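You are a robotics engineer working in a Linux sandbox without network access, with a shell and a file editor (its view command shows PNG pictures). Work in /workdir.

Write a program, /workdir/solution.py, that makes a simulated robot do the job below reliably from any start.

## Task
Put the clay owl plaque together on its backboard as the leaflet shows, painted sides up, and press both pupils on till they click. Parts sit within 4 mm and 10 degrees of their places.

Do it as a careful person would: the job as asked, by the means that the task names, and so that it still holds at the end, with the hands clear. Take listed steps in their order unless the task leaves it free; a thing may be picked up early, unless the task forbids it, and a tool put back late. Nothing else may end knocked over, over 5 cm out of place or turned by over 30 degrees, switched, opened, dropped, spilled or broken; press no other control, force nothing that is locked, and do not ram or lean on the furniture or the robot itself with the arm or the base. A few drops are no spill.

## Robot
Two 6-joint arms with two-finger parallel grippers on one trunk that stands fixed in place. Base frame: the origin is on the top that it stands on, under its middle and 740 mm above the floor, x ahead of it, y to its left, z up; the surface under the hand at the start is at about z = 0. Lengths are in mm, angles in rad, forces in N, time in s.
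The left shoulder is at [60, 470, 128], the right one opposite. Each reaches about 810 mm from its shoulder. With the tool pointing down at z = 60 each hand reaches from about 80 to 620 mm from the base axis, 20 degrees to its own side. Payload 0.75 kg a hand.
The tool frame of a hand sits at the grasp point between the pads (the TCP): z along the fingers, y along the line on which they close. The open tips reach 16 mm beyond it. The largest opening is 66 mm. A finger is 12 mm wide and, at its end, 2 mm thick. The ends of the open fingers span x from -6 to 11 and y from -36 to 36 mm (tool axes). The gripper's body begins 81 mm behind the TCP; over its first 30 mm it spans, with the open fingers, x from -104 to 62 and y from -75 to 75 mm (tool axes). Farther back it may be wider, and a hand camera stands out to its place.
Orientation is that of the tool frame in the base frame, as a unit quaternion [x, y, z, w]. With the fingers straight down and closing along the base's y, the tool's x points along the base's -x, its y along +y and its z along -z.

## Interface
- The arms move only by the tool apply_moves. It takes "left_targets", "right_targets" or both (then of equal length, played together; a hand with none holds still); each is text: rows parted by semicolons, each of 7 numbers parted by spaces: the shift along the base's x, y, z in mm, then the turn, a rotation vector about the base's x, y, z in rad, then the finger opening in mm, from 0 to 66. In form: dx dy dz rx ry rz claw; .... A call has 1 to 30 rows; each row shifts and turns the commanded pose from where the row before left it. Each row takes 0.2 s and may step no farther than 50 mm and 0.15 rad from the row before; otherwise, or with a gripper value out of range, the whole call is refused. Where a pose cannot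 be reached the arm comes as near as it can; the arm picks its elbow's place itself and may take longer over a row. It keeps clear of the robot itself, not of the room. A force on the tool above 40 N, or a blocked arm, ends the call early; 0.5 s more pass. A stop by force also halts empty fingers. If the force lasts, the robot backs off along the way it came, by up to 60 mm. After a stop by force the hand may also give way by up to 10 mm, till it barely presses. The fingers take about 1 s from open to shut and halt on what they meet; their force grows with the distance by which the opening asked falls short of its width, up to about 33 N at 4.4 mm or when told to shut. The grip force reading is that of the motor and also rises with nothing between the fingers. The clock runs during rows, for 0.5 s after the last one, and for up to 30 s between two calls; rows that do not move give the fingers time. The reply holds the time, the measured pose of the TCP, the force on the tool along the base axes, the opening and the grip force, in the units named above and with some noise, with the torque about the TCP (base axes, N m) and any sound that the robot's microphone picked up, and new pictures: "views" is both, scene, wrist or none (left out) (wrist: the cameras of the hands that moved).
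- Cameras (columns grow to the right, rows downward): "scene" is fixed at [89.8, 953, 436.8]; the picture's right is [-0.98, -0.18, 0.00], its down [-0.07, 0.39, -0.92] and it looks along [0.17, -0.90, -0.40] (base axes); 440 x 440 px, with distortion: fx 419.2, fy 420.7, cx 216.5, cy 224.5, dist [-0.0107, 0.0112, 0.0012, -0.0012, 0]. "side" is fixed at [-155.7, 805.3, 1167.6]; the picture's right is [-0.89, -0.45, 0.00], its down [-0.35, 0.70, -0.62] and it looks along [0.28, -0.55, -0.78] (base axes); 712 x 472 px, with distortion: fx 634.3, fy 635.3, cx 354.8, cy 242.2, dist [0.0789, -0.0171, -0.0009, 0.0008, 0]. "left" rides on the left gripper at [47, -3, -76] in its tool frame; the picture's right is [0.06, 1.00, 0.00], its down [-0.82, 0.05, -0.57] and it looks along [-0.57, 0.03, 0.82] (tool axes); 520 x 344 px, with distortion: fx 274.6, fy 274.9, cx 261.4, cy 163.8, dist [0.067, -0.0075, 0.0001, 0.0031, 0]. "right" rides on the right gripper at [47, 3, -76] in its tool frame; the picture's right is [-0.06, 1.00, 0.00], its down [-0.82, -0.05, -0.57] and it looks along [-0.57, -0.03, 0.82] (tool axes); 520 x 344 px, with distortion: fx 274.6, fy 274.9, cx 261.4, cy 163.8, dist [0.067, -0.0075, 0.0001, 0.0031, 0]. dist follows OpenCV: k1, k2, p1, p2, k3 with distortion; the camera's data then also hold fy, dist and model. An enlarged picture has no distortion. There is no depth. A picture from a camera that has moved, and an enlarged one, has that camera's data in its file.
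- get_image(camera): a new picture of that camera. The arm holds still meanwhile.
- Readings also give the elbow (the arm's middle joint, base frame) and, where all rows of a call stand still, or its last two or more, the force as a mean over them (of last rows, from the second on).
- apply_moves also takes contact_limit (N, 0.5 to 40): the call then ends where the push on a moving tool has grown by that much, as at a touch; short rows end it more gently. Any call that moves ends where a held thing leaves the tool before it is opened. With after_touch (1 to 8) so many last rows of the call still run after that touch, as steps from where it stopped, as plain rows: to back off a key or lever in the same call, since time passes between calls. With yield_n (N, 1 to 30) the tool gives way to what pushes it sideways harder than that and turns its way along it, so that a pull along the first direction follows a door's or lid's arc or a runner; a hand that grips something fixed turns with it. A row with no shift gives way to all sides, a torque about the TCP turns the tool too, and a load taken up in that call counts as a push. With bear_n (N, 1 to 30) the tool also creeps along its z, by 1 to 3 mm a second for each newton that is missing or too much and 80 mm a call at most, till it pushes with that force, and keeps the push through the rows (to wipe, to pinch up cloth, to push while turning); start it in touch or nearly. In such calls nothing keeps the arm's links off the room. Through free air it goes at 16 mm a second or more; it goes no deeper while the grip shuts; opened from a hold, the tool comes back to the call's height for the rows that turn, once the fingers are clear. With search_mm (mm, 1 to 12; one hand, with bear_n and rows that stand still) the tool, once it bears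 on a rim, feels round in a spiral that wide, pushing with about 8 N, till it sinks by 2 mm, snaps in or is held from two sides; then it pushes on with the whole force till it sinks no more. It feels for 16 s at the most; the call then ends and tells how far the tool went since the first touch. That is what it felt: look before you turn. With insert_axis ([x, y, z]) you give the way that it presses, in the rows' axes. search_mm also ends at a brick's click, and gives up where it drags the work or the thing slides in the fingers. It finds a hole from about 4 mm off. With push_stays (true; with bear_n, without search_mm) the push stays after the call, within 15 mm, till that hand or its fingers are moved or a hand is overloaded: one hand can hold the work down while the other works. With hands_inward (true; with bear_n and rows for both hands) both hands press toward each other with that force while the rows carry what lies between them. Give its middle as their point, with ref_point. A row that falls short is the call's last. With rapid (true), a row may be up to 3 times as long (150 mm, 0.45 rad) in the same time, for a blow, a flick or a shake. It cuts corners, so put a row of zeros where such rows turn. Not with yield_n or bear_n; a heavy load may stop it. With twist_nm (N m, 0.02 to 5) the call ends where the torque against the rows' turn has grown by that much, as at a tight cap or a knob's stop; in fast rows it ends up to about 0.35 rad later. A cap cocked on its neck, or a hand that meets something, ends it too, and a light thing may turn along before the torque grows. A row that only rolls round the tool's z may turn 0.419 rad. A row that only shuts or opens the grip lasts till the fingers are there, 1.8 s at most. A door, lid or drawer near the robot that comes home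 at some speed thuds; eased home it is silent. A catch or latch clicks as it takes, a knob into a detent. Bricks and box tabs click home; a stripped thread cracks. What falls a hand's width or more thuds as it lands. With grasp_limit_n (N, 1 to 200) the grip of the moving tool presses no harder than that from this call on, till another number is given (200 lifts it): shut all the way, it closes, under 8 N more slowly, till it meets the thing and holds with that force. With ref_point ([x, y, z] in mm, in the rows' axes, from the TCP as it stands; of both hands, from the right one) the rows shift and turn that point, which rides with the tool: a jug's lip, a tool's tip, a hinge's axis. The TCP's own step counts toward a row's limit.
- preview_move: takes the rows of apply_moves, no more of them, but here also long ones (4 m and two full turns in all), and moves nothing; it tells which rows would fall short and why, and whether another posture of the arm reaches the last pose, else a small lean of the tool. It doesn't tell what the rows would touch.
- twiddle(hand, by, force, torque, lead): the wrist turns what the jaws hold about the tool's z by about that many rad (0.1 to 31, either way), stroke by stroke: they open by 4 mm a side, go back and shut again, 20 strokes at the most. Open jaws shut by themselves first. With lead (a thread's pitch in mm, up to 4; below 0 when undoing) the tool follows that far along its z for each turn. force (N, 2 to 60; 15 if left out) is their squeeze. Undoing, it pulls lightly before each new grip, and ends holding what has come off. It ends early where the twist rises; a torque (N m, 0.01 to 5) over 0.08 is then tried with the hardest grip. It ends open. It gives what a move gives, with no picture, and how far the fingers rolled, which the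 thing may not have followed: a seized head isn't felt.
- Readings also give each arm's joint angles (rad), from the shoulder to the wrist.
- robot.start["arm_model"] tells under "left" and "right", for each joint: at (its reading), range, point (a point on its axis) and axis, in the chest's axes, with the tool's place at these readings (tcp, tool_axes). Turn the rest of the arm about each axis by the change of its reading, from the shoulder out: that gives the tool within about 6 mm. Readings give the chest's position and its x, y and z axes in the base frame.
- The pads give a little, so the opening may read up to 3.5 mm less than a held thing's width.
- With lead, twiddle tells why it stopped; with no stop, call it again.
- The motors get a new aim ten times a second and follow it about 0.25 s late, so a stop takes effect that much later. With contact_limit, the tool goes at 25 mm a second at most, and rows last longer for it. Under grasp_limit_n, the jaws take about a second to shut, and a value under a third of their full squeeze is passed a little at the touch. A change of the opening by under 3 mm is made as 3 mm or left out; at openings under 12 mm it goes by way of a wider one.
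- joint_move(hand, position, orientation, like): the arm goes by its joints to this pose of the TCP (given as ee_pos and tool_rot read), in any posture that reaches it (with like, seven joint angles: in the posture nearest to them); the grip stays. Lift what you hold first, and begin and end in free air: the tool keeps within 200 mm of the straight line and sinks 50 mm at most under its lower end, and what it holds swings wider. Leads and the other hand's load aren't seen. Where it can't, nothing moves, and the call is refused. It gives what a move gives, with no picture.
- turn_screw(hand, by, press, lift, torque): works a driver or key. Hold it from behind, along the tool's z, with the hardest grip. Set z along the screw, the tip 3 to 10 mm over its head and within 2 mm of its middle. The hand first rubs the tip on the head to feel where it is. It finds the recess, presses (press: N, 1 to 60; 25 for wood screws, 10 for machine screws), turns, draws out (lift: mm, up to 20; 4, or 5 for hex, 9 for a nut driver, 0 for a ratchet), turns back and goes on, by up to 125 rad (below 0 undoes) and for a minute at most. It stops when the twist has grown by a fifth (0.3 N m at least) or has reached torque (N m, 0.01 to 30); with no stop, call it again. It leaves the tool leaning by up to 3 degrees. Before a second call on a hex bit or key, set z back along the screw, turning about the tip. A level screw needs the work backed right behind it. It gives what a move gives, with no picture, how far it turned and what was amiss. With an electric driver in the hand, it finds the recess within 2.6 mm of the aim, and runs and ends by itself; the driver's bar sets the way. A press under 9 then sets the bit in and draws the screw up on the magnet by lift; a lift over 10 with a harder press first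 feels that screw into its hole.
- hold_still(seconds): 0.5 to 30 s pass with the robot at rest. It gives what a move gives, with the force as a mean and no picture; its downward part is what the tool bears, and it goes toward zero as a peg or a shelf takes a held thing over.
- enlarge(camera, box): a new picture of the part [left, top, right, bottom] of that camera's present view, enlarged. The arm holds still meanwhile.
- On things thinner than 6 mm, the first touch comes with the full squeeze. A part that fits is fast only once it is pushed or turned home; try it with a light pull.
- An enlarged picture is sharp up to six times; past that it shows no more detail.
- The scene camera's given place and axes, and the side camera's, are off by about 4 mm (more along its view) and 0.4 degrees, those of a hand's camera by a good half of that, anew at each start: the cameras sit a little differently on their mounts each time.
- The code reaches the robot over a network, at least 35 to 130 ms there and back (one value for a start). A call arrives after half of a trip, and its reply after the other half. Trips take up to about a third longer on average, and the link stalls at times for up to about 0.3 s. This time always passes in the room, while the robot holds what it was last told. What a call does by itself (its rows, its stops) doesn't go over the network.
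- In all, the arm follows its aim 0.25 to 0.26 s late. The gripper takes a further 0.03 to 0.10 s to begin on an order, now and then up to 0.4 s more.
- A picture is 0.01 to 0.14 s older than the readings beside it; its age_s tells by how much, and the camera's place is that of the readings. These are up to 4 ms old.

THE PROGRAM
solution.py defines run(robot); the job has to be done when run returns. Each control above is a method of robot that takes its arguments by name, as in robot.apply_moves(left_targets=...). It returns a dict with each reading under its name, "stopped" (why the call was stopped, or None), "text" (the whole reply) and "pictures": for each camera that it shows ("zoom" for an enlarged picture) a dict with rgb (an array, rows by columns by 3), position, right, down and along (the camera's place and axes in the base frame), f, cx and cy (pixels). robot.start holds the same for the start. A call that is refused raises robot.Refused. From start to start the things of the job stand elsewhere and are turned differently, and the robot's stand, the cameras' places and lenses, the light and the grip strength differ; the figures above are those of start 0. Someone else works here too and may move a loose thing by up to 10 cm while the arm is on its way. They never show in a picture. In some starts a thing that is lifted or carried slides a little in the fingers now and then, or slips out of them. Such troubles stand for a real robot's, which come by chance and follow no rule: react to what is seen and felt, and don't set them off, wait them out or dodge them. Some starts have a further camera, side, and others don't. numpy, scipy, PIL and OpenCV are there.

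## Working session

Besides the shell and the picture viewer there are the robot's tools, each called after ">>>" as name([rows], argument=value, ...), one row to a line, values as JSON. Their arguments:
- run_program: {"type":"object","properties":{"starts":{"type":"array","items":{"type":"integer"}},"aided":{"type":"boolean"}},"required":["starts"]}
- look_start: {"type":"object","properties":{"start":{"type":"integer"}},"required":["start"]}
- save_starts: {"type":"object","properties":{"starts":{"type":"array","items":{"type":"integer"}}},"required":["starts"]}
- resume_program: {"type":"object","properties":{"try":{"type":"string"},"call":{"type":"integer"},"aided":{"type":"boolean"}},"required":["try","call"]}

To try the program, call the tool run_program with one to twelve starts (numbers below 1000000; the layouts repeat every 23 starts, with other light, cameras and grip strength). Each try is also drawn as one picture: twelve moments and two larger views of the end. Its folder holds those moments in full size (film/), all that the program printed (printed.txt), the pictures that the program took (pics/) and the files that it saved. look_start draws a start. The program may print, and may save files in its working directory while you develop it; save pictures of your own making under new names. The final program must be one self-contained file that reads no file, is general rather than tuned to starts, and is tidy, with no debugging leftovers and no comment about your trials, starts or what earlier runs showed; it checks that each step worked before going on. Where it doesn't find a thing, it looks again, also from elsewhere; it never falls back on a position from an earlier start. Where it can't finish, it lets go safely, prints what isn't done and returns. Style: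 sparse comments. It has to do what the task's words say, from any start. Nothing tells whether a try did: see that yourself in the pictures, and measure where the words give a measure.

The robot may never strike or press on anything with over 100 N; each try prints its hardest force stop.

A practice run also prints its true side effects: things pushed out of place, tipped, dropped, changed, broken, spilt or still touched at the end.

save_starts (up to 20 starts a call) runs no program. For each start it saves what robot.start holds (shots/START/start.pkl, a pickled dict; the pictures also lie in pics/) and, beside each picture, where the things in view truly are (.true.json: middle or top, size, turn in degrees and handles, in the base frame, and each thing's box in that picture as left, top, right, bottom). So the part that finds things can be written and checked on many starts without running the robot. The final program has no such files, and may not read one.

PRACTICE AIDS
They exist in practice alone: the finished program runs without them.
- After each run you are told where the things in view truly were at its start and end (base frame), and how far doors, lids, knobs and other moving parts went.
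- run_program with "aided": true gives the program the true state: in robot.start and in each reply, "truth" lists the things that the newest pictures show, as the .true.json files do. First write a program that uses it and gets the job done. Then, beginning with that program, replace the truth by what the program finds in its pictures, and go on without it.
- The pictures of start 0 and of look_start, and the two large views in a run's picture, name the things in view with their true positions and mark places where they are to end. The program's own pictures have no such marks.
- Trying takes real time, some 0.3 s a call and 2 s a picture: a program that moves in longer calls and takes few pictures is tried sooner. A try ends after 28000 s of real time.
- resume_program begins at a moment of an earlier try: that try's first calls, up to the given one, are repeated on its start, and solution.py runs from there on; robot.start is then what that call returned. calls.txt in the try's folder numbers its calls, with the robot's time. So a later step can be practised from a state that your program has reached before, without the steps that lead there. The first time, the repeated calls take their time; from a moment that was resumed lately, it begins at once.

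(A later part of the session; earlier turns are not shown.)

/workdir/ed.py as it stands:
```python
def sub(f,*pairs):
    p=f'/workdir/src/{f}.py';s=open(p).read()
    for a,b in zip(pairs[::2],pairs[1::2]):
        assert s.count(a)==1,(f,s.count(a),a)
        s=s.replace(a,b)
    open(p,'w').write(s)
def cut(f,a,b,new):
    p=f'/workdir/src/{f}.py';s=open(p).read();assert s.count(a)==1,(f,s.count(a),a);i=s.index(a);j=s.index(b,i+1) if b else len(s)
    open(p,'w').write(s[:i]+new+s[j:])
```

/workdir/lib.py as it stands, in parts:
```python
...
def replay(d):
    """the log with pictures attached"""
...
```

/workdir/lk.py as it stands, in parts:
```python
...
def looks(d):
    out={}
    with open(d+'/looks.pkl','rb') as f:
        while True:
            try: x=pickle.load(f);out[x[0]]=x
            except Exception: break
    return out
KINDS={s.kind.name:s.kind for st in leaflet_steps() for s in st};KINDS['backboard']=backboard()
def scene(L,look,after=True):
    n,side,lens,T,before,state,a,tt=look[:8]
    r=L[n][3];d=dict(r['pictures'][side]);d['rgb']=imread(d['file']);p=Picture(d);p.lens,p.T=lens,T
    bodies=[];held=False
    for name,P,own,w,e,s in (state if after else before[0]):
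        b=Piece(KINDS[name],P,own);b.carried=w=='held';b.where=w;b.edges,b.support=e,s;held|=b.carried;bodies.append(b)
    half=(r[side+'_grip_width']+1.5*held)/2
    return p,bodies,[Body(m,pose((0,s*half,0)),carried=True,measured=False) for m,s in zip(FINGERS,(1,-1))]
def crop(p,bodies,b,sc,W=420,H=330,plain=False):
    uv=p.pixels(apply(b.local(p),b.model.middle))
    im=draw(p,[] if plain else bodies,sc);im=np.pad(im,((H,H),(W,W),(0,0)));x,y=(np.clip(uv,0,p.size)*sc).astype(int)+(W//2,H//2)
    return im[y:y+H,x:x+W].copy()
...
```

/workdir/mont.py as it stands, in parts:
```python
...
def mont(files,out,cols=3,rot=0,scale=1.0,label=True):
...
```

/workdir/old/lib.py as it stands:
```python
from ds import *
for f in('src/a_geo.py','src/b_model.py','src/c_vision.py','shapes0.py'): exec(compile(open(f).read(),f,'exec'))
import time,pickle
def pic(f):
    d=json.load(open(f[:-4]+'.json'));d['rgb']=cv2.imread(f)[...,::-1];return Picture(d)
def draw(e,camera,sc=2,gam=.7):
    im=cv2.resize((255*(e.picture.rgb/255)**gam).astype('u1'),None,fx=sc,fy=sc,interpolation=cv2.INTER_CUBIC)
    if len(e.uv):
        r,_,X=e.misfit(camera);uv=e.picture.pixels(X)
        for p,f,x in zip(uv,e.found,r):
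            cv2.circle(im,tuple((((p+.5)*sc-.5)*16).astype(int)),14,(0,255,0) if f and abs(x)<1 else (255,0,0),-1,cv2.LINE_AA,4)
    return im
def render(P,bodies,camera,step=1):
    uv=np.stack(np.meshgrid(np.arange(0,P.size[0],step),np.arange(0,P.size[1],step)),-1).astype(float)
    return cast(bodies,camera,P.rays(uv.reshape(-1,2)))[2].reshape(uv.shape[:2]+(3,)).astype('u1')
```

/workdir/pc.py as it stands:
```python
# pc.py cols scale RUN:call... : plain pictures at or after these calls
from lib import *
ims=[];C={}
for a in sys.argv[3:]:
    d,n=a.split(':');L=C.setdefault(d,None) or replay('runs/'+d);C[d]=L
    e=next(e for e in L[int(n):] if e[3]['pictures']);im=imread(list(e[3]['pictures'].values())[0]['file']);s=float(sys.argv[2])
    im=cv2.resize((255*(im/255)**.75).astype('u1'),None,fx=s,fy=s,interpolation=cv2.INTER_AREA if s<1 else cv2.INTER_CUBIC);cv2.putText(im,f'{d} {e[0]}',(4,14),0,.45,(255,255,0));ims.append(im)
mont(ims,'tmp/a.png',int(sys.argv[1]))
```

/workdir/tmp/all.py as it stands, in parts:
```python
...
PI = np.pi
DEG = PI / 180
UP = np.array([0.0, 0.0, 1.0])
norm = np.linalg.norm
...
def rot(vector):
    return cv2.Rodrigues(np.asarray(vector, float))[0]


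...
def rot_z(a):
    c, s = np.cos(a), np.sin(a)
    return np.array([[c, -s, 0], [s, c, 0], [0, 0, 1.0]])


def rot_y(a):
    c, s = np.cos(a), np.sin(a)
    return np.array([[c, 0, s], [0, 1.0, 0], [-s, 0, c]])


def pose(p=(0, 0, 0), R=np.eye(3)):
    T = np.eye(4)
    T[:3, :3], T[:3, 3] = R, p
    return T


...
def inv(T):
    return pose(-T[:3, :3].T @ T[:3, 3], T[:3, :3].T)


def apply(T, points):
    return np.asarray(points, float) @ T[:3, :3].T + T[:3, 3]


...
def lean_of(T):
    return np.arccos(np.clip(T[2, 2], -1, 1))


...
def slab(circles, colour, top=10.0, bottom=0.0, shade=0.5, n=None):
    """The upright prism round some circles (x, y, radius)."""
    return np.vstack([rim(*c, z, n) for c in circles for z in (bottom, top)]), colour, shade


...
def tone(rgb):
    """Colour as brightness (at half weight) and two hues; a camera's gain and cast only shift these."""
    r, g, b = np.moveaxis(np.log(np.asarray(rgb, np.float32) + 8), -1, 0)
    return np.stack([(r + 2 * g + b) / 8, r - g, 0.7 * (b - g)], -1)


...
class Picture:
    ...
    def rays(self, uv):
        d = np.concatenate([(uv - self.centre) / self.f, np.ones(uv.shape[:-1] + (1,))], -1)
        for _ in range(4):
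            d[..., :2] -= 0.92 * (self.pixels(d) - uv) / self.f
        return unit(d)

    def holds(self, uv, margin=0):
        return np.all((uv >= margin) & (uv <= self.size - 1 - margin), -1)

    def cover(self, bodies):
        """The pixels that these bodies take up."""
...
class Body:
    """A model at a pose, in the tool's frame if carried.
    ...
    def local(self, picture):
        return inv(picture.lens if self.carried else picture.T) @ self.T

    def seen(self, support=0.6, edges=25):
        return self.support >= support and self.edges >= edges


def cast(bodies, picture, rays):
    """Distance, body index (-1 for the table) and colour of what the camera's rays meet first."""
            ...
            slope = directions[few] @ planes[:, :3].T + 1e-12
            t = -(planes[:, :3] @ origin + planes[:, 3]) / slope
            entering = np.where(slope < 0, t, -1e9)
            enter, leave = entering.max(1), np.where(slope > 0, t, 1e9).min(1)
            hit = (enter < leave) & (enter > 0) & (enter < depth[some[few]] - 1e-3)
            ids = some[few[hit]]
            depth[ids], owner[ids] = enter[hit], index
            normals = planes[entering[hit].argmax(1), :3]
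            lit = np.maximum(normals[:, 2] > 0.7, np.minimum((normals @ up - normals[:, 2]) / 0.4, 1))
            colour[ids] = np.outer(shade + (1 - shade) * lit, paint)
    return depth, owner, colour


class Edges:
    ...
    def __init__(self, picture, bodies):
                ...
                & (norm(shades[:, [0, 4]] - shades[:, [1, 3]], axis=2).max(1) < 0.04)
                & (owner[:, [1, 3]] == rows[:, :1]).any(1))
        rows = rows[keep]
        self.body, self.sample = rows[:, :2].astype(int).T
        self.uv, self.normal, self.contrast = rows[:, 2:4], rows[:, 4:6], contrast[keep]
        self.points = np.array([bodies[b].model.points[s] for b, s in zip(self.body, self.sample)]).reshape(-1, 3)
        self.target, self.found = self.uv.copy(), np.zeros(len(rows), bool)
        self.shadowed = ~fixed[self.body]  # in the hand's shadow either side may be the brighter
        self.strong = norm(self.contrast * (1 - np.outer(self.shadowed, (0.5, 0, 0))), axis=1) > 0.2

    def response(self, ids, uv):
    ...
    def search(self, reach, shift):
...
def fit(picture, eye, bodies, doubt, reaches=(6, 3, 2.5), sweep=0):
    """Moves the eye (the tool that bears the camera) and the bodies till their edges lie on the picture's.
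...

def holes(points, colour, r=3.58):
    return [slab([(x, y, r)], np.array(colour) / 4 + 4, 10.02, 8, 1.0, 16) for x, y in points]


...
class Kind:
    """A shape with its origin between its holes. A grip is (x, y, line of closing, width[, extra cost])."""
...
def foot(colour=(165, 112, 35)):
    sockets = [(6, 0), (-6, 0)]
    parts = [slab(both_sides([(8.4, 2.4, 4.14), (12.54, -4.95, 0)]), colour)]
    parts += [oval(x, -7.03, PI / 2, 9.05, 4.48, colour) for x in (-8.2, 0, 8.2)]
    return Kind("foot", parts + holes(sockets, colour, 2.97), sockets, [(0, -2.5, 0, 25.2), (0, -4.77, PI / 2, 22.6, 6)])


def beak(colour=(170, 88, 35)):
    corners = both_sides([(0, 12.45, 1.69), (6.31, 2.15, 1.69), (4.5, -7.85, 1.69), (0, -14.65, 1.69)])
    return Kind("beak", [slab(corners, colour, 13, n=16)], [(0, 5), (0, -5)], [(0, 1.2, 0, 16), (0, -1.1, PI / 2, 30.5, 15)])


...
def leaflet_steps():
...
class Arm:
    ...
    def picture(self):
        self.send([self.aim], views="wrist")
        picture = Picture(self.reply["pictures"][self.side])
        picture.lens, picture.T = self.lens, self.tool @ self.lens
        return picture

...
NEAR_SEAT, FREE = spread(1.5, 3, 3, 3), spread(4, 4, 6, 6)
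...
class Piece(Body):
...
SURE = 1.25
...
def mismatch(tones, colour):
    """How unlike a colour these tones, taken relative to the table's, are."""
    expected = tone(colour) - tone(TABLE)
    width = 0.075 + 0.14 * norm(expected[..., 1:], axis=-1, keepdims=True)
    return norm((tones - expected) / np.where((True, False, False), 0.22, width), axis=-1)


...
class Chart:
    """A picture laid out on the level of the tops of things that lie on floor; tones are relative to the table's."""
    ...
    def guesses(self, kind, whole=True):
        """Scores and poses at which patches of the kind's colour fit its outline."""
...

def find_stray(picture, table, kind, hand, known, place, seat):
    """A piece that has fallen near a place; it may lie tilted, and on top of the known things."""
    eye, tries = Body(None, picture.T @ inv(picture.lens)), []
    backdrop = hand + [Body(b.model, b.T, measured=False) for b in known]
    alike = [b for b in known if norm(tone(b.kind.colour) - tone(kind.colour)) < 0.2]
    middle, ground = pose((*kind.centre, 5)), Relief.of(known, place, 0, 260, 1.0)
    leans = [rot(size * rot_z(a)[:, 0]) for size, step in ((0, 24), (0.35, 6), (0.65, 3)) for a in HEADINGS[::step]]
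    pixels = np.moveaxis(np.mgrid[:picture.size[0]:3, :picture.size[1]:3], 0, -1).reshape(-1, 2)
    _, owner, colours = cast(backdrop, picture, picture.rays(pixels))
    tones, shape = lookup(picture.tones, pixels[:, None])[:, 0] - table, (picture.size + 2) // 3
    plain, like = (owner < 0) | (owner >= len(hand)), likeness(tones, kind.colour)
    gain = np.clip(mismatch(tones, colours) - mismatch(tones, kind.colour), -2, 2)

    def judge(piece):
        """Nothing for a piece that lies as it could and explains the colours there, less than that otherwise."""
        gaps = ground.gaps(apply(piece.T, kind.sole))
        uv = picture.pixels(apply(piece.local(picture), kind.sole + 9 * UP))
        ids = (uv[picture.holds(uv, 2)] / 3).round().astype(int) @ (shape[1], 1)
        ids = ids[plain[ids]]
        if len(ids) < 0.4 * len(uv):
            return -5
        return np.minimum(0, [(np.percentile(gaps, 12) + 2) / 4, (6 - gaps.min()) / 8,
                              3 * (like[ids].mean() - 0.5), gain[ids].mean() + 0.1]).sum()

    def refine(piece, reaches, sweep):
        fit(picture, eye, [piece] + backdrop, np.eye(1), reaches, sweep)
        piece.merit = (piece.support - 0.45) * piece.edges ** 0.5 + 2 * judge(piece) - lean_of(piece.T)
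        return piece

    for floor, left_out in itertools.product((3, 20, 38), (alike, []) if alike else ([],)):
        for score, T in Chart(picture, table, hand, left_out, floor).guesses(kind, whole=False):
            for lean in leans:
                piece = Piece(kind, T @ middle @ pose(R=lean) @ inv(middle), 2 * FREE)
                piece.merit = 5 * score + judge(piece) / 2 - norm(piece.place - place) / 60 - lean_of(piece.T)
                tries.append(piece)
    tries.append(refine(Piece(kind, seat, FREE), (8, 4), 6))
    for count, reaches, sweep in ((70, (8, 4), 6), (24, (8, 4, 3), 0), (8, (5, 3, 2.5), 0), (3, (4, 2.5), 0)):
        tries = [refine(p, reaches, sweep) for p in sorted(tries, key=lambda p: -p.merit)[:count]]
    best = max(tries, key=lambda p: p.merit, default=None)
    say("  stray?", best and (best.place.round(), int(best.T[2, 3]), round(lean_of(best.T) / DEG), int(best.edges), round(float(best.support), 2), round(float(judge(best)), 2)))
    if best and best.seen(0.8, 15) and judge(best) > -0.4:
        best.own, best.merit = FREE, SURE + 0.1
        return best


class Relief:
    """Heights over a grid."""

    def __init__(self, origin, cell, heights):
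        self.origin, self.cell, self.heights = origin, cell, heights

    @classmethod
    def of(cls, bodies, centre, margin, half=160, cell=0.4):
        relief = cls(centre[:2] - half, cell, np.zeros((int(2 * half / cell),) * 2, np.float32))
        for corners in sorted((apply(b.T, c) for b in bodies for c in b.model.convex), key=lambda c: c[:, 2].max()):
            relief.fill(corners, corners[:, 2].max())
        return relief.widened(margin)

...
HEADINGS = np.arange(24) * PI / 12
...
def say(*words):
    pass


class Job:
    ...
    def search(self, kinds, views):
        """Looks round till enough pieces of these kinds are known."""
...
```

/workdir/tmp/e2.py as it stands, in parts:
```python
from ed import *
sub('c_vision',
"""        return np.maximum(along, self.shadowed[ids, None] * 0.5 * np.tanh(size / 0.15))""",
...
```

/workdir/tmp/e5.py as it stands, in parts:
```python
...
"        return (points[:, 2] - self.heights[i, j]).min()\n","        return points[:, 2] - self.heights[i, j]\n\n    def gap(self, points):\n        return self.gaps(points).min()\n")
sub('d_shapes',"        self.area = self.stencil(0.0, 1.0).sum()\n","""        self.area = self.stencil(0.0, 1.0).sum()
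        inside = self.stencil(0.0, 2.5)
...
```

>>> run_program(starts=[24,29,30,31])

```text
start 24: the program ran to its end; ended at 1557 s after 821 calls; force stops 0; side effects: none; picture: runs/024_start24/film.png
truly, at the start (base frame, mm): plaque backboard middle [335.0, -10.0, 26.0], turned -90.0 degrees; long breast piece middle [244.0, 157.0, 5.0], turned -94.0 degrees; medium breast piece middle [509.0, 222.0, 5.0], turned -177.0 degrees; short breast piece middle [524.0, -424.0, 5.0], turned 39.0 degrees; long left wing middle [269.0, 381.0, 5.0], turned 26.0 degrees; medium left wing middle [288.0, 251.0, 5.0], turned -168.0 degrees; short left wing middle [145.0, -84.0, 5.0], turned 0.0 degrees; long right wing middle [232.0, -171.0, 5.0], turned -91.0 degrees; medium right wing middle [368.0, -167.0, 5.0], turned -78.0 degrees; short right wing middle [159.0, -277.0, 5.0], turned 15.0 degrees; owl head middle [544.0, 367.0, 5.0], turned -135.0 degrees; owl face middle [446.0, -300.0, 10.0], turned -32.0 degrees; owl beak middle [241.0, -325.0, 7.0], turned -72.0 degrees; eye ring middle [298.0, -235.0, 5.0], turned -22.0 degrees; eye ring middle [336.0, -375.0, 5.0], turned 161.0 degrees; clay branch middle [392.0, 333.0, 10.0], turned -97.0 degrees
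truly, at the end (base frame, mm): plaque backboard middle [335.0, -10.0, 26.0], turned -90.0 degrees; long breast piece middle [315.0, -10.0, 19.0], turned -90.0 degrees; medium breast piece middle [334.0, -10.0, 29.0], turned -90.0 degrees; short breast piece middle [353.0, -11.0, 39.0], turned -89.0 degrees; long left wing middle [324.0, 43.0, 19.0], turned -90.0 degrees; medium left wing middle [340.0, 43.0, 29.0], turned -91.0 degrees; short left wing middle [354.0, 42.0, 39.0], turned -91.0 degrees; long right wing middle [325.0, -64.0, 19.0], turned -86.0 degrees; medium right wing middle [340.0, -63.0, 29.0], turned -89.0 degrees; short right wing middle [354.0, -62.0, 39.0], turned -89.0 degrees; owl head middle [419.0, -10.0, 19.0], turned -90.0 degrees; owl face middle [410.0, -10.0, 34.0], turned -90.0 degrees; owl beak middle [394.0, -11.0, 41.0], turned -90.0 degrees; eye ring middle [413.0, -34.0, 39.0], turned -112.0 degrees; eye ring middle [472.0, -24.0, 15.0], turned -95.0 degrees; clay branch middle [240.0, -10.0, 24.0], turned -90.0 degrees
Stopped at eye ring: it isn't where it was
Not done: eye ring, pupil, pupil

start 29: the program ran to its end; ended at 1482 s after 613 calls; force stops 0; side effects: none; picture: runs/024_start29/film.png
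truly, at the start (base frame, mm): plaque backboard middle [327.0, 28.0, 26.0], turned -91.0 degrees; long breast piece middle [310.0, 231.0, 5.0], turned -74.0 degrees; medium breast piece middle [456.0, 201.0, 5.0], turned 107.0 degrees; short breast piece middle [432.0, -124.0, 5.0], turned 178.0 degrees; long left wing middle [132.0, 238.0, 5.0], turned 25.0 degrees; medium left wing middle [352.0, 354.0, 5.0], turned 120.0 degrees; short left wing middle [226.0, 324.0, 5.0], turned 88.0 degrees; long right wing middle [268.0, -110.0, 5.0], turned -90.0 degrees; medium right wing middle [302.0, -231.0, 5.0], turned 95.0 degrees; short right wing middle [461.0, -228.0, 5.0], turned 83.0 degrees; owl head middle [456.0, 337.0, 5.0], turned 89.0 degrees; owl face middle [565.0, -175.0, 10.0], turned -28.0 degrees; owl beak middle [124.0, -48.0, 7.0], turned -150.0 degrees; eye ring middle [167.0, -313.0, 5.0], turned -57.0 degrees; eye ring middle [242.0, -427.0, 5.0], turned -4.0 degrees; clay branch middle [276.0, 474.0, 10.0], turned 19.0 degrees
truly, at the end (base frame, mm): plaque backboard middle [326.0, 30.0, 26.0], turned -91.0 degrees; long breast piece middle [306.0, 28.0, 19.0], turned -89.0 degrees; medium breast piece middle [456.0, 201.0, 5.0], turned 107.0 degrees; short breast piece middle [432.0, -124.0, 5.0], turned 178.0 degrees; long left wing middle [317.0, 84.0, 19.0], turned -95.0 degrees; medium left wing middle [346.0, -5.0, 39.0], turned 88.0 degrees; short left wing middle [226.0, 324.0, 5.0], turned 88.0 degrees; long right wing middle [315.0, -24.0, 19.0], turned -88.0 degrees; medium right wing middle [302.0, -231.0, 5.0], turned 95.0 degrees; short right wing middle [461.0, -228.0, 5.0], turned 83.0 degrees; owl head middle [411.0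, 28.0, 19.0], turned -91.0 degrees; owl face middle [565.0, -175.0, 10.0], turned -28.0 degrees; owl beak middle [124.0, -48.0, 7.0], turned -150.0 degrees; eye ring middle [167.0, -313.0, 5.0], turned -57.0 degrees; eye ring middle [242.0, -427.0, 5.0], turned -4.0 degrees; clay branch middle [232.0, 32.0, 24.0], turned -91.0 degrees
Stopped at medium left wing: it can't be found
Not done: medium left wing, medium right wing, medium breast piece, foot, foot, face, short left wing, short right wing, short breast piece, beak, eye ring, eye ring, pupil, pupil

start 30: the program ran to its end; ended at 2196 s after 1090 calls; force stops 0; side effects: none; picture: runs/024_start30/film.png
truly, at the start (base frame, mm): plaque backboard middle [285.0, -60.0, 26.0], turned -90.0 degrees; long breast piece middle [206.0, 106.0, 5.0], turned -85.0 degrees; medium breast piece middle [363.0, 106.0, 5.0], turned -93.0 degrees; short breast piece middle [327.0, -284.0, 5.0], turned -166.0 degrees; long left wing middle [115.0, 213.0, 5.0], turned -20.0 degrees; medium left wing middle [316.0, 403.0, 5.0], turned -146.0 degrees; short left wing middle [244.0, 203.0, 5.0], turned 14.0 degrees; long right wing middle [461.0, 54.0, 5.0], turned 176.0 degrees; medium right wing middle [234.0, -268.0, 5.0], turned 40.0 degrees; short right wing middle [414.0, -263.0, 5.0], turned -87.0 degrees; owl head middle [498.0, 273.0, 5.0], turned 132.0 degrees; owl face middle [239.0, -556.0, 10.0], turned 56.0 degrees; owl beak middle [97.0, -23.0, 7.0], turned 2.0 degrees; eye ring middle [281.0, -384.0, 5.0], turned 116.0 degrees; eye ring middle [205.0, -432.0, 5.0], turned 56.0 degrees; clay branch middle [344.0, 247.0, 10.0], turned -87.0 degrees
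truly, at the end (base frame, mm): plaque backboard middle [285.0, -60.0, 26.0], turned -90.0 degrees; long breast piece middle [265.0, -59.0, 19.0], turned -91.0 degrees; medium breast piece middle [285.0, -60.0, 29.0], turned -90.0 degrees; short breast piece middle [303.0, -60.0, 39.0], turned -91.0 degrees; long left wing middle [276.0, -6.0, 19.0], turned -94.0 degrees; medium left wing middle [290.0, -8.0, 29.0], turned -90.0 degrees; short left wing middle [305.0, -8.0, 39.0], turned -90.0 degrees; long right wing middle [275.0, -113.0, 19.0], turned -89.0 degrees; medium right wing middle [290.0, -113.0, 29.0], turned -87.0 degrees; short right wing middle [304.0, -113.0, 39.0], turned -90.0 degrees; owl head middle [370.0, -60.0, 19.0], turned -90.0 degrees; owl face middle [360.0, -60.0, 34.0], turned -90.0 degrees; owl beak middle [352.0, -147.0, 23.0], turned -13.0 degrees; eye ring middle [281.0, -384.0, 5.0], turned 116.0 degrees; eye ring middle [205.0, -432.0, 5.0], turned 56.0 degrees; clay branch middle [191.0, -61.0, 24.0], turned -90.0 degrees
Stopped at beak: it can't be found
Not done: beak, eye ring, eye ring, pupil, pupil

start 31: the program ran to its end; ended at 1571 s after 755 calls; force stops 0; side effects: none; picture: runs/024_start31/film.png
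truly, at the start (base frame, mm): plaque backboard middle [335.0, -60.0, 26.0], turned -90.0 degrees; long breast piece middle [255.0, 104.0, 5.0], turned -87.0 degrees; medium breast piece middle [393.0, 125.0, 5.0], turned -104.0 degrees; short breast piece middle [392.0, -236.0, 5.0], turned -88.0 degrees; long left wing middle [185.0, 325.0, 5.0], turned -3.0 degrees; medium left wing middle [71.0, 173.0, 5.0], turned 170.0 degrees; short left wing middle [264.0, 173.0, 5.0], turned -84.0 degrees; long right wing middle [512.0, -475.0, 5.0], turned 32.0 degrees; medium right wing middle [134.0, -118.0, 5.0], turned -112.0 degrees; short right wing middle [401.0, -380.0, 5.0], turned 118.0 degrees; owl head middle [573.0, 225.0, 5.0], turned 10.0 degrees; owl face middle [539.0, -345.0, 10.0], turned 117.0 degrees; owl beak middle [347.0, -301.0, 7.0], turned -88.0 degrees; eye ring middle [385.0, -513.0, 5.0], turned -177.0 degrees; eye ring middle [68.0, -183.0, 5.0], turned 88.0 degrees; clay branch middle [382.0, 293.0, 10.0], turned 21.0 degrees
truly, at the end (base frame, mm): plaque backboard middle [336.0, -60.0, 26.0], turned -90.0 degrees; long breast piece middle [316.0, -62.0, 19.0], turned -89.0 degrees; medium breast piece middle [335.0, -60.0, 29.0], turned -90.0 degrees; short breast piece middle [392.0, -236.0, 5.0], turned -88.0 degrees; long left wing middle [326.0, -6.0, 19.0], turned -93.0 degrees; medium left wing middle [341.0, -7.0, 29.0], turned -93.0 degrees; short left wing middle [264.0, 173.0, 5.0], turned -84.0 degrees; long right wing middle [326.0, -115.0, 19.0], turned -86.0 degrees; medium right wing middle [342.0, -113.0, 29.0], turned -88.0 degrees; short right wing middle [401.0, -380.0, 5.0], turned 118.0 degrees; owl head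 middle [421.0, -60.0, 19.0], turned -90.0 degrees; owl face middle [539.0, -345.0, 10.0], turned 117.0 degrees; owl beak middle [347.0, -301.0, 7.0], turned -88.0 degrees; eye ring middle [385.0, -513.0, 5.0], turned -177.0 degrees; eye ring middle [68.0, -183.0, 5.0], turned 88.0 degrees; clay branch middle [242.0, -61.0, 24.0], turned -89.0 degrees
Stopped at foot: it can't be found
Not done: foot, face, short left wing, short right wing, short breast piece, beak, eye ring, eye ring, pupil, pupil
```

```bash
cd /workdir && for s in 24 29 30 31; do echo "## $s: drops $(grep -c 'forced drop' runs/024_start$s/say.txt)"; n=$(grep -n 'forced drop' runs/024_start$s/say.txt | tail -1 | cut -d: -f1); head -$n runs/024_start$s/say.txt | grep -E 'SETBACK|drag' | grep -v forced | cut -c1-90; echo ..; tail -n +$n runs/024_start$s/say.txt | grep -E 'SETBACK|drag|stray|dropped|found' | head -7 | sed 's/array//' | cut -c1-100; done
```

```text
## 24: drops 4
159   SETBACK it isn't where it was
166   SETBACK it isn't where it was
..
651   SETBACK forced drop
652   dropped eye ring [482.  -6.  98.]
656   stray? (([480., -10.]), 10, 48, 28, 1.0, 0.0)
656 drag eye ring 4.412228556315561 [ 17.54307693 -30.28597781   0.        ] 1.9292292446017014 0.34
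671   stray? (([483.,  -4.]), 8, 45, 44, 1.0, 0.0)
671 drag eye ring 4.88027071262694 [ 17.54059066 -30.28741784   0.        ] 2.2380055331268385 0.523
685   stray? (([482., -19.]), 9, 46, 53, 0.92, 0.0)
## 29: drops 2
42   SETBACK it has moved
158   SETBACK stopped in row 15 (left hand): the held thing left the tool; the commanded p
..
279   SETBACK forced drop
280   dropped medium left wing [350.  27. 101.]
285   stray? (([353.,  -7.]), 31, 29, 132, 0.6, 0.0)
288   stray? (([354.,  -7.]), 34, 31, 133, 0.64, 0.0)
290   stray? (([354.,  -7.]), 38, 36, 143, 0.5, 0.0)
298   found foot [ 187. -233.] 0.94 1.27
300   found face [ 567. -177.] 0.84 1.16
## 30: drops 10
..
793   SETBACK forced drop
794   dropped beak [ 336. -116.  106.]
798   stray? (([ 377., -137.]), 19, 6, 33, 0.48, 0.0)
800   stray? (([ 383., -132.]), 21, 3, 20, 0.45, 0.0)
802   stray? (([ 379., -137.]), 15, 16, 32, 0.41, 0.0)
820   SETBACK it can't be found
826   stray? (([ 379., -137.]), 15, 7, 33, 0.55, 0.0)
## 31: drops 6
297   SETBACK the hand won't settle over it
426   SETBACK it lies otherwise than planned for
..
506   SETBACK forced drop
507   dropped foot [ 192. -126.   96.]
511   stray? (([136., -94.]), 0, 5, 39, 0.49, -0.42)
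513   stray? (([135., -93.]), 3, 11, 48, 0.56, -0.25)
515   stray? (([222., -47.]), 38, 28, 15, 0.87, 0.0)
517   SETBACK it isn't where it was
522   stray? (([220., -44.]), 31, 16, 41, 0.8, -0.42)
```

```bash
cd /workdir && python3 pc.py 4 0.8 024_start24:656 024_start24:671 024_start29:285 024_start29:288 024_start30:798 024_start30:800 024_start31:511 024_start31:513
```

```text
(no output)
```

View /workdir/tmp/a.png

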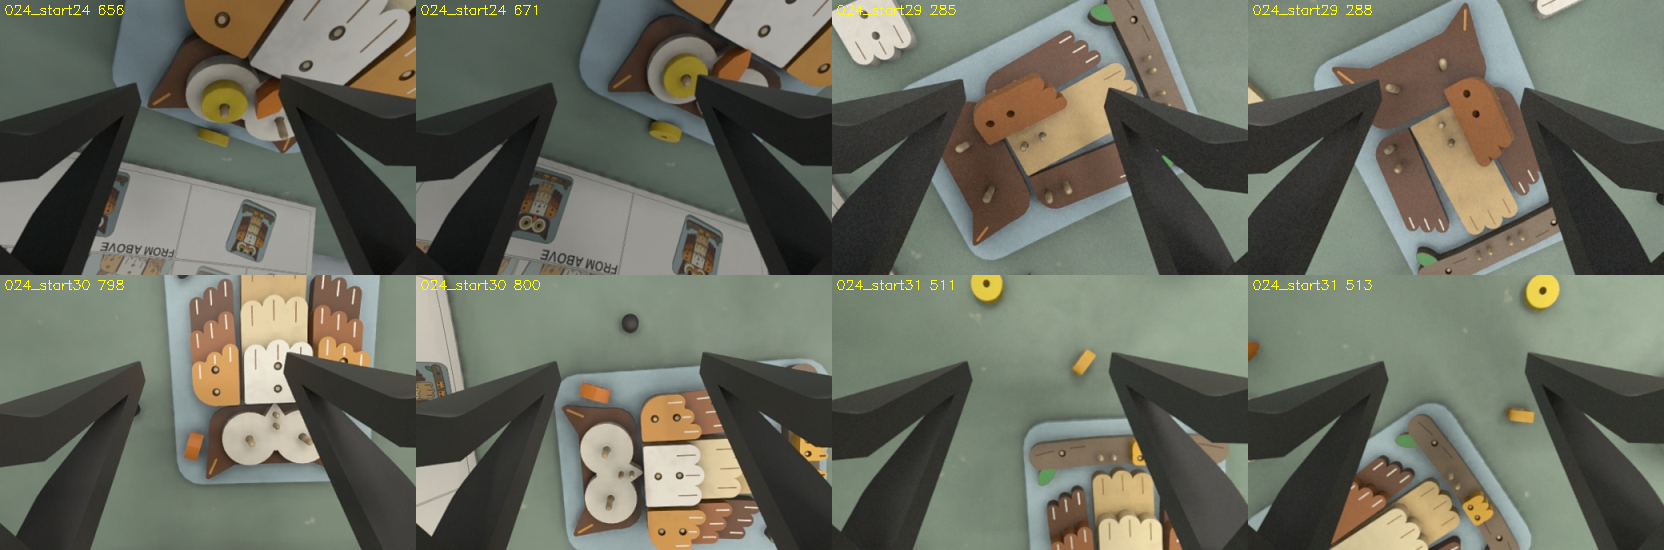

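```bash
cd /workdir && cat > sl.py <<'E'
# real slips in the logs
from lk import *
import re
for d in sys.argv[1:]:
    L=None;seat='';prev=''
    for l in open(d+'/say.txt'):
        if '== seat' in l: seat=' '.join(l.split()[3:-2])
        m=re.match(r'(\d+)\s+hold \[(.*)\]',l)
        if m and not re.search('sunk',prev):
            v=np.array(m[2].split(),float)
            if norm(v[:3])>3 or norm(v[3:])>10: print(d[5:],m[1],seat,v)
        if 'left the tool' in l: print(d[5:],l.split()[0],seat,'OUT',l.split()[5])
        if 'dropped' in l and 'left the tool' in prev: print('      ',l.strip())
        if 'look' not in l: prev=l
E
python3 sl.py runs/020_* runs/021_* runs/022_start{1,6,7,8} runs/023_* runs/024_* | cut -c1-120
```

```text
020_start0 54 0 long left wing [ -0.6   0.3  -9.5  -0.7 -25.5  -0.8]
020_start0 155 3 branch [-0.3 -0.1  5.2  0.3  0.   0.1]
020_start0 496 12 short right wing [-5.7  0.1 -0.3 -0.5 -0.   1.1]
020_start0 525 13 short breast piece OUT 19
       526   dropped short breast piece [ 340. -192.   54.]
020_start2 622 17 pupil [-4.4 -0.2  8.5 -5.4 25.8 -0.7]
021_start7 280 5 medium left wing [ 2.4  0.1  1.8 -1.2  2.8 -0.3]
022_start1 170 3 branch [-0.3 -0.   4.6  0.4 -0.  -0.2]
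022_start1 402 10 face OUT 6
       403   dropped face [ 477. -315.   39.]
022_start1 506 12 short right wing [-4.3  0.1  1.3  0.1 -0.8  0.8]
022_start1 566 14 beak [ -0.9  -0.6  -2.6   9.4 -14.4  -8.9]
022_start6 469 12 short right wing [-3.   0.   1.2  0.3 -1.1  0.6]
023_start23 50 0 long left wing [ -0.4   0.1  -9.3   0.1 -31.   -0.3]
023_start23 180 3 branch OUT 8
       181   dropped branch [325. 253.  63.]
023_start23 551 12 short right wing [-5.8  0.1  0.7 -0.6 -0.9  0.4]
024_start29 158 2 long breast piece OUT 15
       159   dropped long breast piece [355.  45.  97.]
```

```bash
cd /workdir && cat > t14.py <<'E'
from lk import *
ims=[]
for d,P,ns in (('024_start31',(135,-94,12),(511,513,522)),('024_start30',(352,-147,23),(798,800,802)),('024_start24',(478,-12,14),(656,685))):
  L=replay('runs/'+d);K=looks('runs/'+d);al=[]
  for n,k in K.items():
    if n>=ns[0]:
        X=apply(inv(k[3]),P)
        if X[2]>0 and abs(X[0]/X[2])<.85 and abs(X[1]/X[2])<.55: al.append((norm(X),n))
  for _,n in sorted(al)[:200:max(1,len(al)//8)][:8]:
    p,bs,f=scene(L,K[n]);b=Body(KINDS['beak'].model,pose(np.array(P)-(0,0,6)));ims.append(crop(p,[],b,4,200,200,True))
  ims+=[np.zeros((200,200,3),'u1')]*(-len(ims)%8)
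mont(ims,'tmp/a.png',8)
E
python3 t14.py
```

```text
(no output)
```

View /workdir/tmp/a.png

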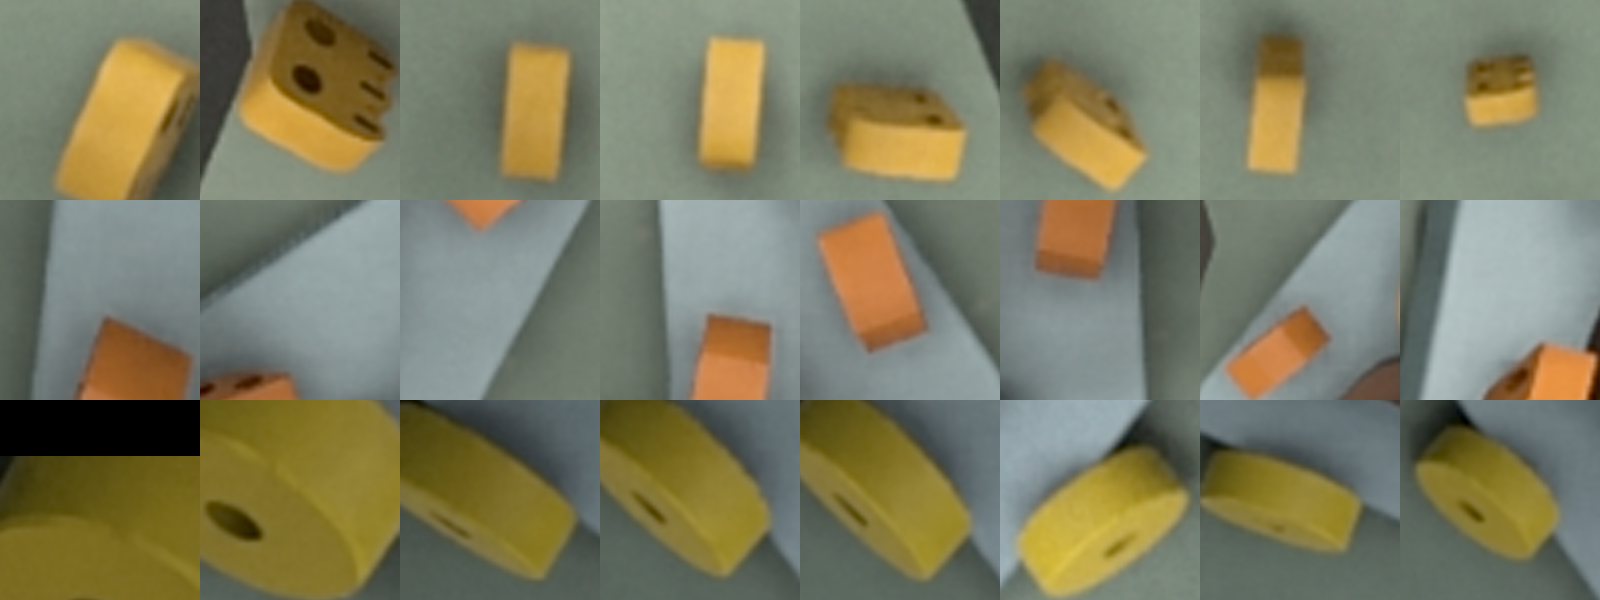

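```bash
cd /workdir && cat > tmp/e1.py <<'E'
from ed import *
sub('c_vision','''            lit = np.maximum(normals[:, 2] > 0.7, np.minimum((normals @ up - normals[:, 2]) / 0.4, 1))
''','''            lit = np.clip((normals @ up - np.maximum(normals[:, 2], 0) * (normals[:, 2] < 0.7)) / 0.45, 0, 1)
''','''        self.strong = norm(self.contrast * (1 - np.outer(self.shadowed, (0.5, 0, 0))), axis=1) > 0.2
''','''        unlit = np.array([b.carried or lean_of(b.T) > 0.2 for b in bodies])[self.body]
        self.strong = norm(self.contrast * (1 - np.outer(unlit, (0.5, 0, 0))), axis=1) > 0.2
''')
sub('d_shapes','''def holes(points, colour, r=3.58):
    return [slab([(x, y, r)], np.array(colour) / 4 + 4, 10.02, 8, 1.0, 16) for x, y in points]
''','''def holes(points, colour, r=3.58):
    return [slab([(x, y, r)], np.array(colour) / 4 + 4, 10.02, -0.02, 1.0, 16) for x, y in points]
''','''    return Kind("foot", parts''','''    parts += [slab([(x, -9.3, 0.8), (x, -12.7, 0.8)], (60, 40, 15), 10.03, 9, 1.0) for x in (-8.2, 0, 8.2)]
    return Kind("foot", parts''',
'''    return Kind("beak", [slab(corners, colour, 13, n=16)], [(0, 5), (0, -5)], [(0, 1.2, 0, 16), (0, -1.1, PI / 2, 30.5, 15)])
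''','''    sockets = [(0, 5), (0, -5)]
    parts = [slab(corners, colour, 13, n=16)] + holes(sockets, colour, 2.97)
    return Kind("beak", parts, sockets, [(0, 1.2, 0, 16), (0, -1.1, PI / 2, 30.5, 15)])
''')
cut('g_find','def find_stray','class Relief','''def find_stray(picture, table, kind, hand, known, place, seat):
    """A piece that has fallen near a place; it may lie tilted or on its edge, and on top of the known things."""
    eye, tries = Body(None, picture.T @ inv(picture.lens)), []
    backdrop = hand + [Body(b.model, b.T, measured=False) for b in known]
    alike = [b for b in known if norm(tone(b.kind.colour) - tone(kind.colour)) < 0.2]
    middle, ground = pose((*kind.centre, 5)), Relief.of(known, place, 0, 260, 1.0)
    sizes = [(0, 24), (0.35, 6), (0.65, 3)] + [(1.1, 3), (PI / 2, 2)] * bool(kind.span < 20)
    leans = [rot(size * rot_z(a)[:, 0]) for size, step in sizes for a in HEADINGS[::step]]
    pixels = np.moveaxis(np.mgrid[:picture.size[0]:2, :picture.size[1]:2], 0, -1).reshape(-1, 2)
    _, owner, colours = cast(backdrop, picture, picture.rays(pixels))
    tones = picture.tones[pixels[:, 1], pixels[:, 0]] - table
    plain = (owner < 0) | (owner >= len(hand))
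    own = np.minimum(mismatch(tones, kind.colour), mismatch(tones, 0.6 * np.array(kind.colour)))
    gain = np.clip(mismatch(tones, colours) - own, -2, 2)

    def judge(piece):
        """A penalty if the piece can't lie so or hasn't its colour, and how much better it explains the picture."""
        gaps = ground.gaps(apply(piece.T, kind.sole))
        uv = picture.pixels(apply(piece.local(picture), np.vstack([kind.sole + z * UP for z in (3, 9)])))
        ids = (uv[picture.holds(uv, 2)] / 2).round().astype(int) @ ((picture.size[1] + 1) // 2, 1)
        ids = ids[plain[ids]]
        if len(ids) < 0.4 * len(uv):
            return -5, 0
        flaws = (np.percentile(gaps, 12) + 2) / 4, (6 - gaps.min()) / 8, 1.7 - own[ids].mean(), gain[ids].mean() + 0.1
        return np.minimum(0, flaws).sum(), gain[ids].mean()

    def refine(piece, reaches, sweep):
        fit(picture, eye, [piece] + backdrop, np.eye(1), reaches, sweep)
        piece.merit = (piece.support - 0.45) * piece.edges ** 0.5 + np.dot(judge(piece), (2, 1)) - lean_of(piece.T) / 3
        return piece

    for floor, left_out in itertools.product((3, 20, 38), (alike, []) if alike else ([],)):
        for score, T in Chart(picture, table, hand, left_out, floor).guesses(kind, whole=False):
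            for lean in leans:
                piece = Piece(kind, T @ middle @ pose(R=lean) @ inv(middle), 2 * FREE)
                piece.merit = 3 * score + np.dot(judge(piece), (0.3, 1.5)) - norm(piece.place - place) / 100
                tries.append(piece)
    tries.append(refine(Piece(kind, seat, FREE), (8, 4), 6))
    for count, reaches, sweep in ((120, (8, 4), 6), (36, (8, 4, 3), 0), (12, (5, 3, 2.5), 0), (4, (4, 2.5), 0)):
        tries = [refine(p, reaches, sweep) for p in sorted(tries, key=lambda p: -p.merit)[:count]]
    best = max(tries, key=lambda p: p.merit)
    say("  stray?", best.place.round(), int(best.T[2, 3]), round(lean_of(best.T) / DEG), best.T[:3, 2].round(1), int(best.edges), round(float(best.support), 2), np.round(judge(best), 2))
    if best.seen(0.8, 20) and judge(best)[0] > -0.4:
        best.own, best.merit = FREE, SURE + 0.1
        return best


''')
E
PYTHONPATH=. python3 tmp/e1.py && cat > t13.py <<'E'
from lk import *
import re,lib
lib.say=lambda *a:print(*a[1:],end=' ');ims=[]
SETS={'old':(('021_start1',(65,303,305)),('021_start6',(261,)),('021_start7',(257,355,493,495,553)),('021_start8',(186,322,383))),
'new':(('024_start24',(656,671)),('024_start29',(285,288,290)),('024_start30',(798,800,802)),('024_start31',(511,513,515)))}
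for d,ns in SETS[sys.argv[1]]:
    L=replay('runs/'+d);K=looks('runs/'+d);H={}
    for l in open(f'runs/{d}/say.txt'):
        m=re.match(r'(\d+)\s+hunt (.*) \[(.*)\]',l)
        if m: H[int(m[1])]=m[2],np.array(m[3].split(),float)
    for n in ns:
        name,place=H[max(k for k in H if k<n)];kind=KINDS[name]
        p,bs,f=scene(L,K[n]);bs=[b for b in bs if not(b.own is not None and np.allclose(b.own,FREE))]
        seat=bs[0].T@[s.T for st in leaflet_steps() for s in st if s.kind.name==name][-1]
        t=time.time();print(d,n,name,end=' ');seen=Body.seen;last=[];Body.seen=lambda s,*a:last.append(s) or seen(s,*a)
        s=find_stray(p,K[n][7],kind,f,bs,place,seat);Body.seen=seen;print(bool(s),round(time.time()-t))
        ims.append(crop(p,[last[-1]]+f+[Body(b.model,b.T,measured=False) for b in bs],last[-1],1.7 if kind.span>20 else 4,270,240))
mont(ims,f'tmp/{sys.argv[2]}.png',6)
E
python3 t13.py new a > tmp/o1 & python3 t13.py old b > tmp/o2; wait; cat tmp/o1 tmp/o2
```

```text
024_start24 656 eye ring [485.  -7.] 7 46 [ 0.7 -0.   0.7] 26 1.0 [0. 2.] True 4
024_start24 671 eye ring [483.  -4.] 7 45 [0.7 0.  0.7] 38 1.0 [0. 2.] True 4
024_start29 285 medium left wing [347.  -7.] 35 32 [0.  0.5 0.8] 107 0.85 [0.  1.3] True 8
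024_start29 288 medium left wing [351.  -7.] 31 29 [-0.3 -0.4  0.9] 97 0.76 [0.  1.4] False 6
024_start29 290 medium left wing [348.  -6.] 36 32 [-0.   0.5  0.8] 101 0.65 [0.  1.1] False 6
024_start30 798 beak [ 378. -135.] 23 89 [-0.3 -0.9  0. ] 47 1.0 [0. 2.] True 4
024_start30 800 beak [ 377. -138.] 25 87 [0.3 0.9 0.1] 52 0.98 [-0.  2.] True 4
024_start30 802 beak [ 379. -135.] 22 89 [-0.3 -0.9  0. ] 53 1.0 [0. 2.] True 3
024_start31 511 foot [140. -91.] 10 91 [ 0.6  0.8 -0. ] 23 1.0 [0. 2.] True 4
024_start31 513 foot [140. -92.] 20 90 [ 0.6  0.8 -0. ] 23 0.91 [0. 2.] True 4
024_start31 515 foot [138. -90.] 16 90 [-0.6 -0.8  0. ] 34 1.0 [0. 2.] True 3
021_start1 65 long left wing [296.  20.] 14 1 [ 0. -0.  1.] 186 0.99 [0. 2.] True 7
021_start1 303 medium right wing [ 350. -121.] 9 26 [-0.  -0.4  0.9] 127 1.0 [0. 2.] True 8
021_start1 305 medium right wing [ 350. -121.] 9 26 [-0.  -0.4  0.9] 130 1.0 [0. 2.] True 7
021_start6 261 medium right wing [371. -67.] 14 0 [-0. -0.  1.] 140 0.99 [0. 2.] True 8
021_start7 257 medium left wing [233.   9.] 24 0 [0. 0. 1.] 150 0.97 [0.  1.6] True 8
021_start7 355 medium breast piece [250. -57.] 24 0 [0. 0. 1.] 170 0.98 [0.  1.1] True 8
021_start7 493 foot [ 207. -136.] 25 7 [-0.1  0.   1. ] 58 0.84 [0. 2.] True 5
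021_start7 495 foot [ 207. -136.] 24 3 [-0.  -0.1  1. ] 61 0.93 [0.  1.9] True 4
021_start7 553 face [ 339. -115.] 33 37 [ 0.6 -0.2  0.8] 161 0.99 [0.  1.9] True 6
021_start8 186 long breast piece [273.  -9.] 24 0 [-0. -0.  1.] 226 0.99 [0.  1.9] True 7
021_start8 322 medium left wing [317.  51.] 9 26 [0.  0.4 0.9] 127 1.0 [0. 2.] True 7
021_start8 383 medium right wing [ 333. -175.] 1 3 [0. 0. 1.] 117 0.99 [0. 2.] True 6
```

View /workdir/tmp/a.png

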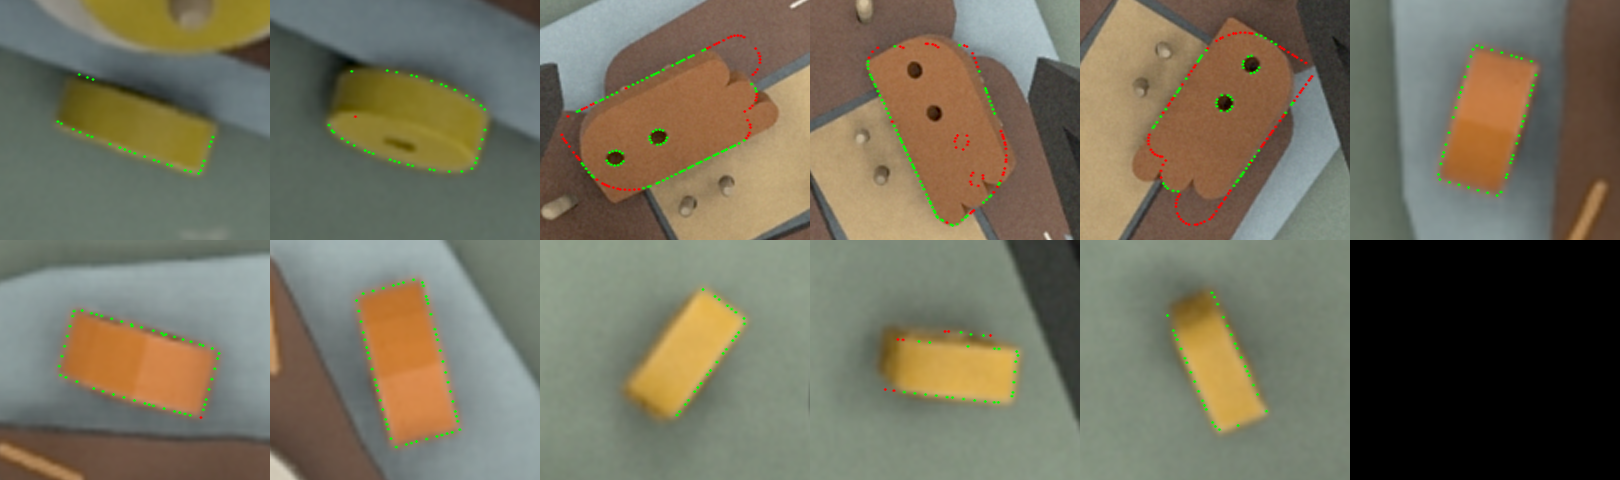

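```bash
cd /workdir && cat > tmp/e1.py <<'E'
from ed import *
sub('g_find','''    middle, ground = pose((*kind.centre, 5)), Relief''','''    middle, ground = pose((*kind.centre, kind.top / 2)), Relief''',
'''    leans = [rot(size * rot_z(a)[:, 0]) for size, step in sizes for a in HEADINGS[::step]]
''','''    leans = [middle @ pose(R=rot(size * rot_z(a)[:, 0])) @ inv(middle) for size, step in sizes for a in HEADINGS[::step]]
    flip = middle @ pose(R=rot_y(PI)) @ inv(middle)
''','T @ middle @ pose(R=lean) @ inv(middle), 2 * FREE','T @ lean, 2 * FREE',
'''    for count, reaches, sweep in ((120, (8, 4), 6), (36, (8, 4, 3), 0), (12, (5, 3, 2.5), 0), (4, (4, 2.5), 0)):
        tries = [refine(p, reaches, sweep) for p in sorted(tries, key=lambda p: -p.merit)[:count]]
    best = max(tries, key=lambda p: p.merit)
''','''    for count, reaches, sweep in ((120, (8, 4), 6), (30, (8, 4, 3), 0), (12, (5, 3, 2.5), 0), (4, (4, 2.5), 0)):
        tries = sorted(tries, key=lambda p: -p.merit)[:count]
        tries += [Piece(kind, p.T @ flip, p.own) for p in tries if count < 100]
        tries = [refine(p, reaches, sweep) for p in tries]
    best = max(tries, key=lambda p: p.merit + 4 * pattern(p))
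''','''    def refine(piece, reaches''','''    def pattern(piece):
        """How well its holes and painted marks agree with the light and dark within its outline."""
        v, u = np.nonzero(cv2.erode(picture.cover([piece]), np.ones((3, 3), np.uint8)))
        rendered = tone(cast([piece] + backdrop, picture, picture.rays(np.c_[u, v]))[2])[:, 0]
        a, b = (x - x.sum() / max(len(x), 1) for x in (rendered, picture.tones[v, u, 0]))
        return a @ b / (norm(a) * norm(b) + 0.1)

    def refine(piece, reaches''','np.round(judge(best), 2))','np.round(judge(best), 2), [(round(p.merit,1),round(float(pattern(p)),2)) for p in (best,refine(Piece(kind,best.T@flip,FREE),(4,2.5),0))])')
E
PYTHONPATH=. python3 tmp/e1.py && sed -i "s/(798,800,802)/(798,826,828,830)/; s/(511,513,515)/(511,522,524)/" t13.py; grep -E 'stray' runs/024_start30/say.txt | awk '$1>795{printf $1" "}'; echo; grep -E 'stray' runs/024_start31/say.txt | awk '$1>505{printf $1" "}'
```

```text
798 800 802 826 828 830 855 858 860 884 886 888 913 915 922 924 939 941 943 964 966 968 994 997 999 1022 1025 1028 1042 1044 1046 1067 1069 1071 
511 513 515 522 524 526 548 557 560 562 588 592 595 618 621 629 631 633 655 657 659 682 684 688 710 712 714 721 723 725 732 734 736 
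```

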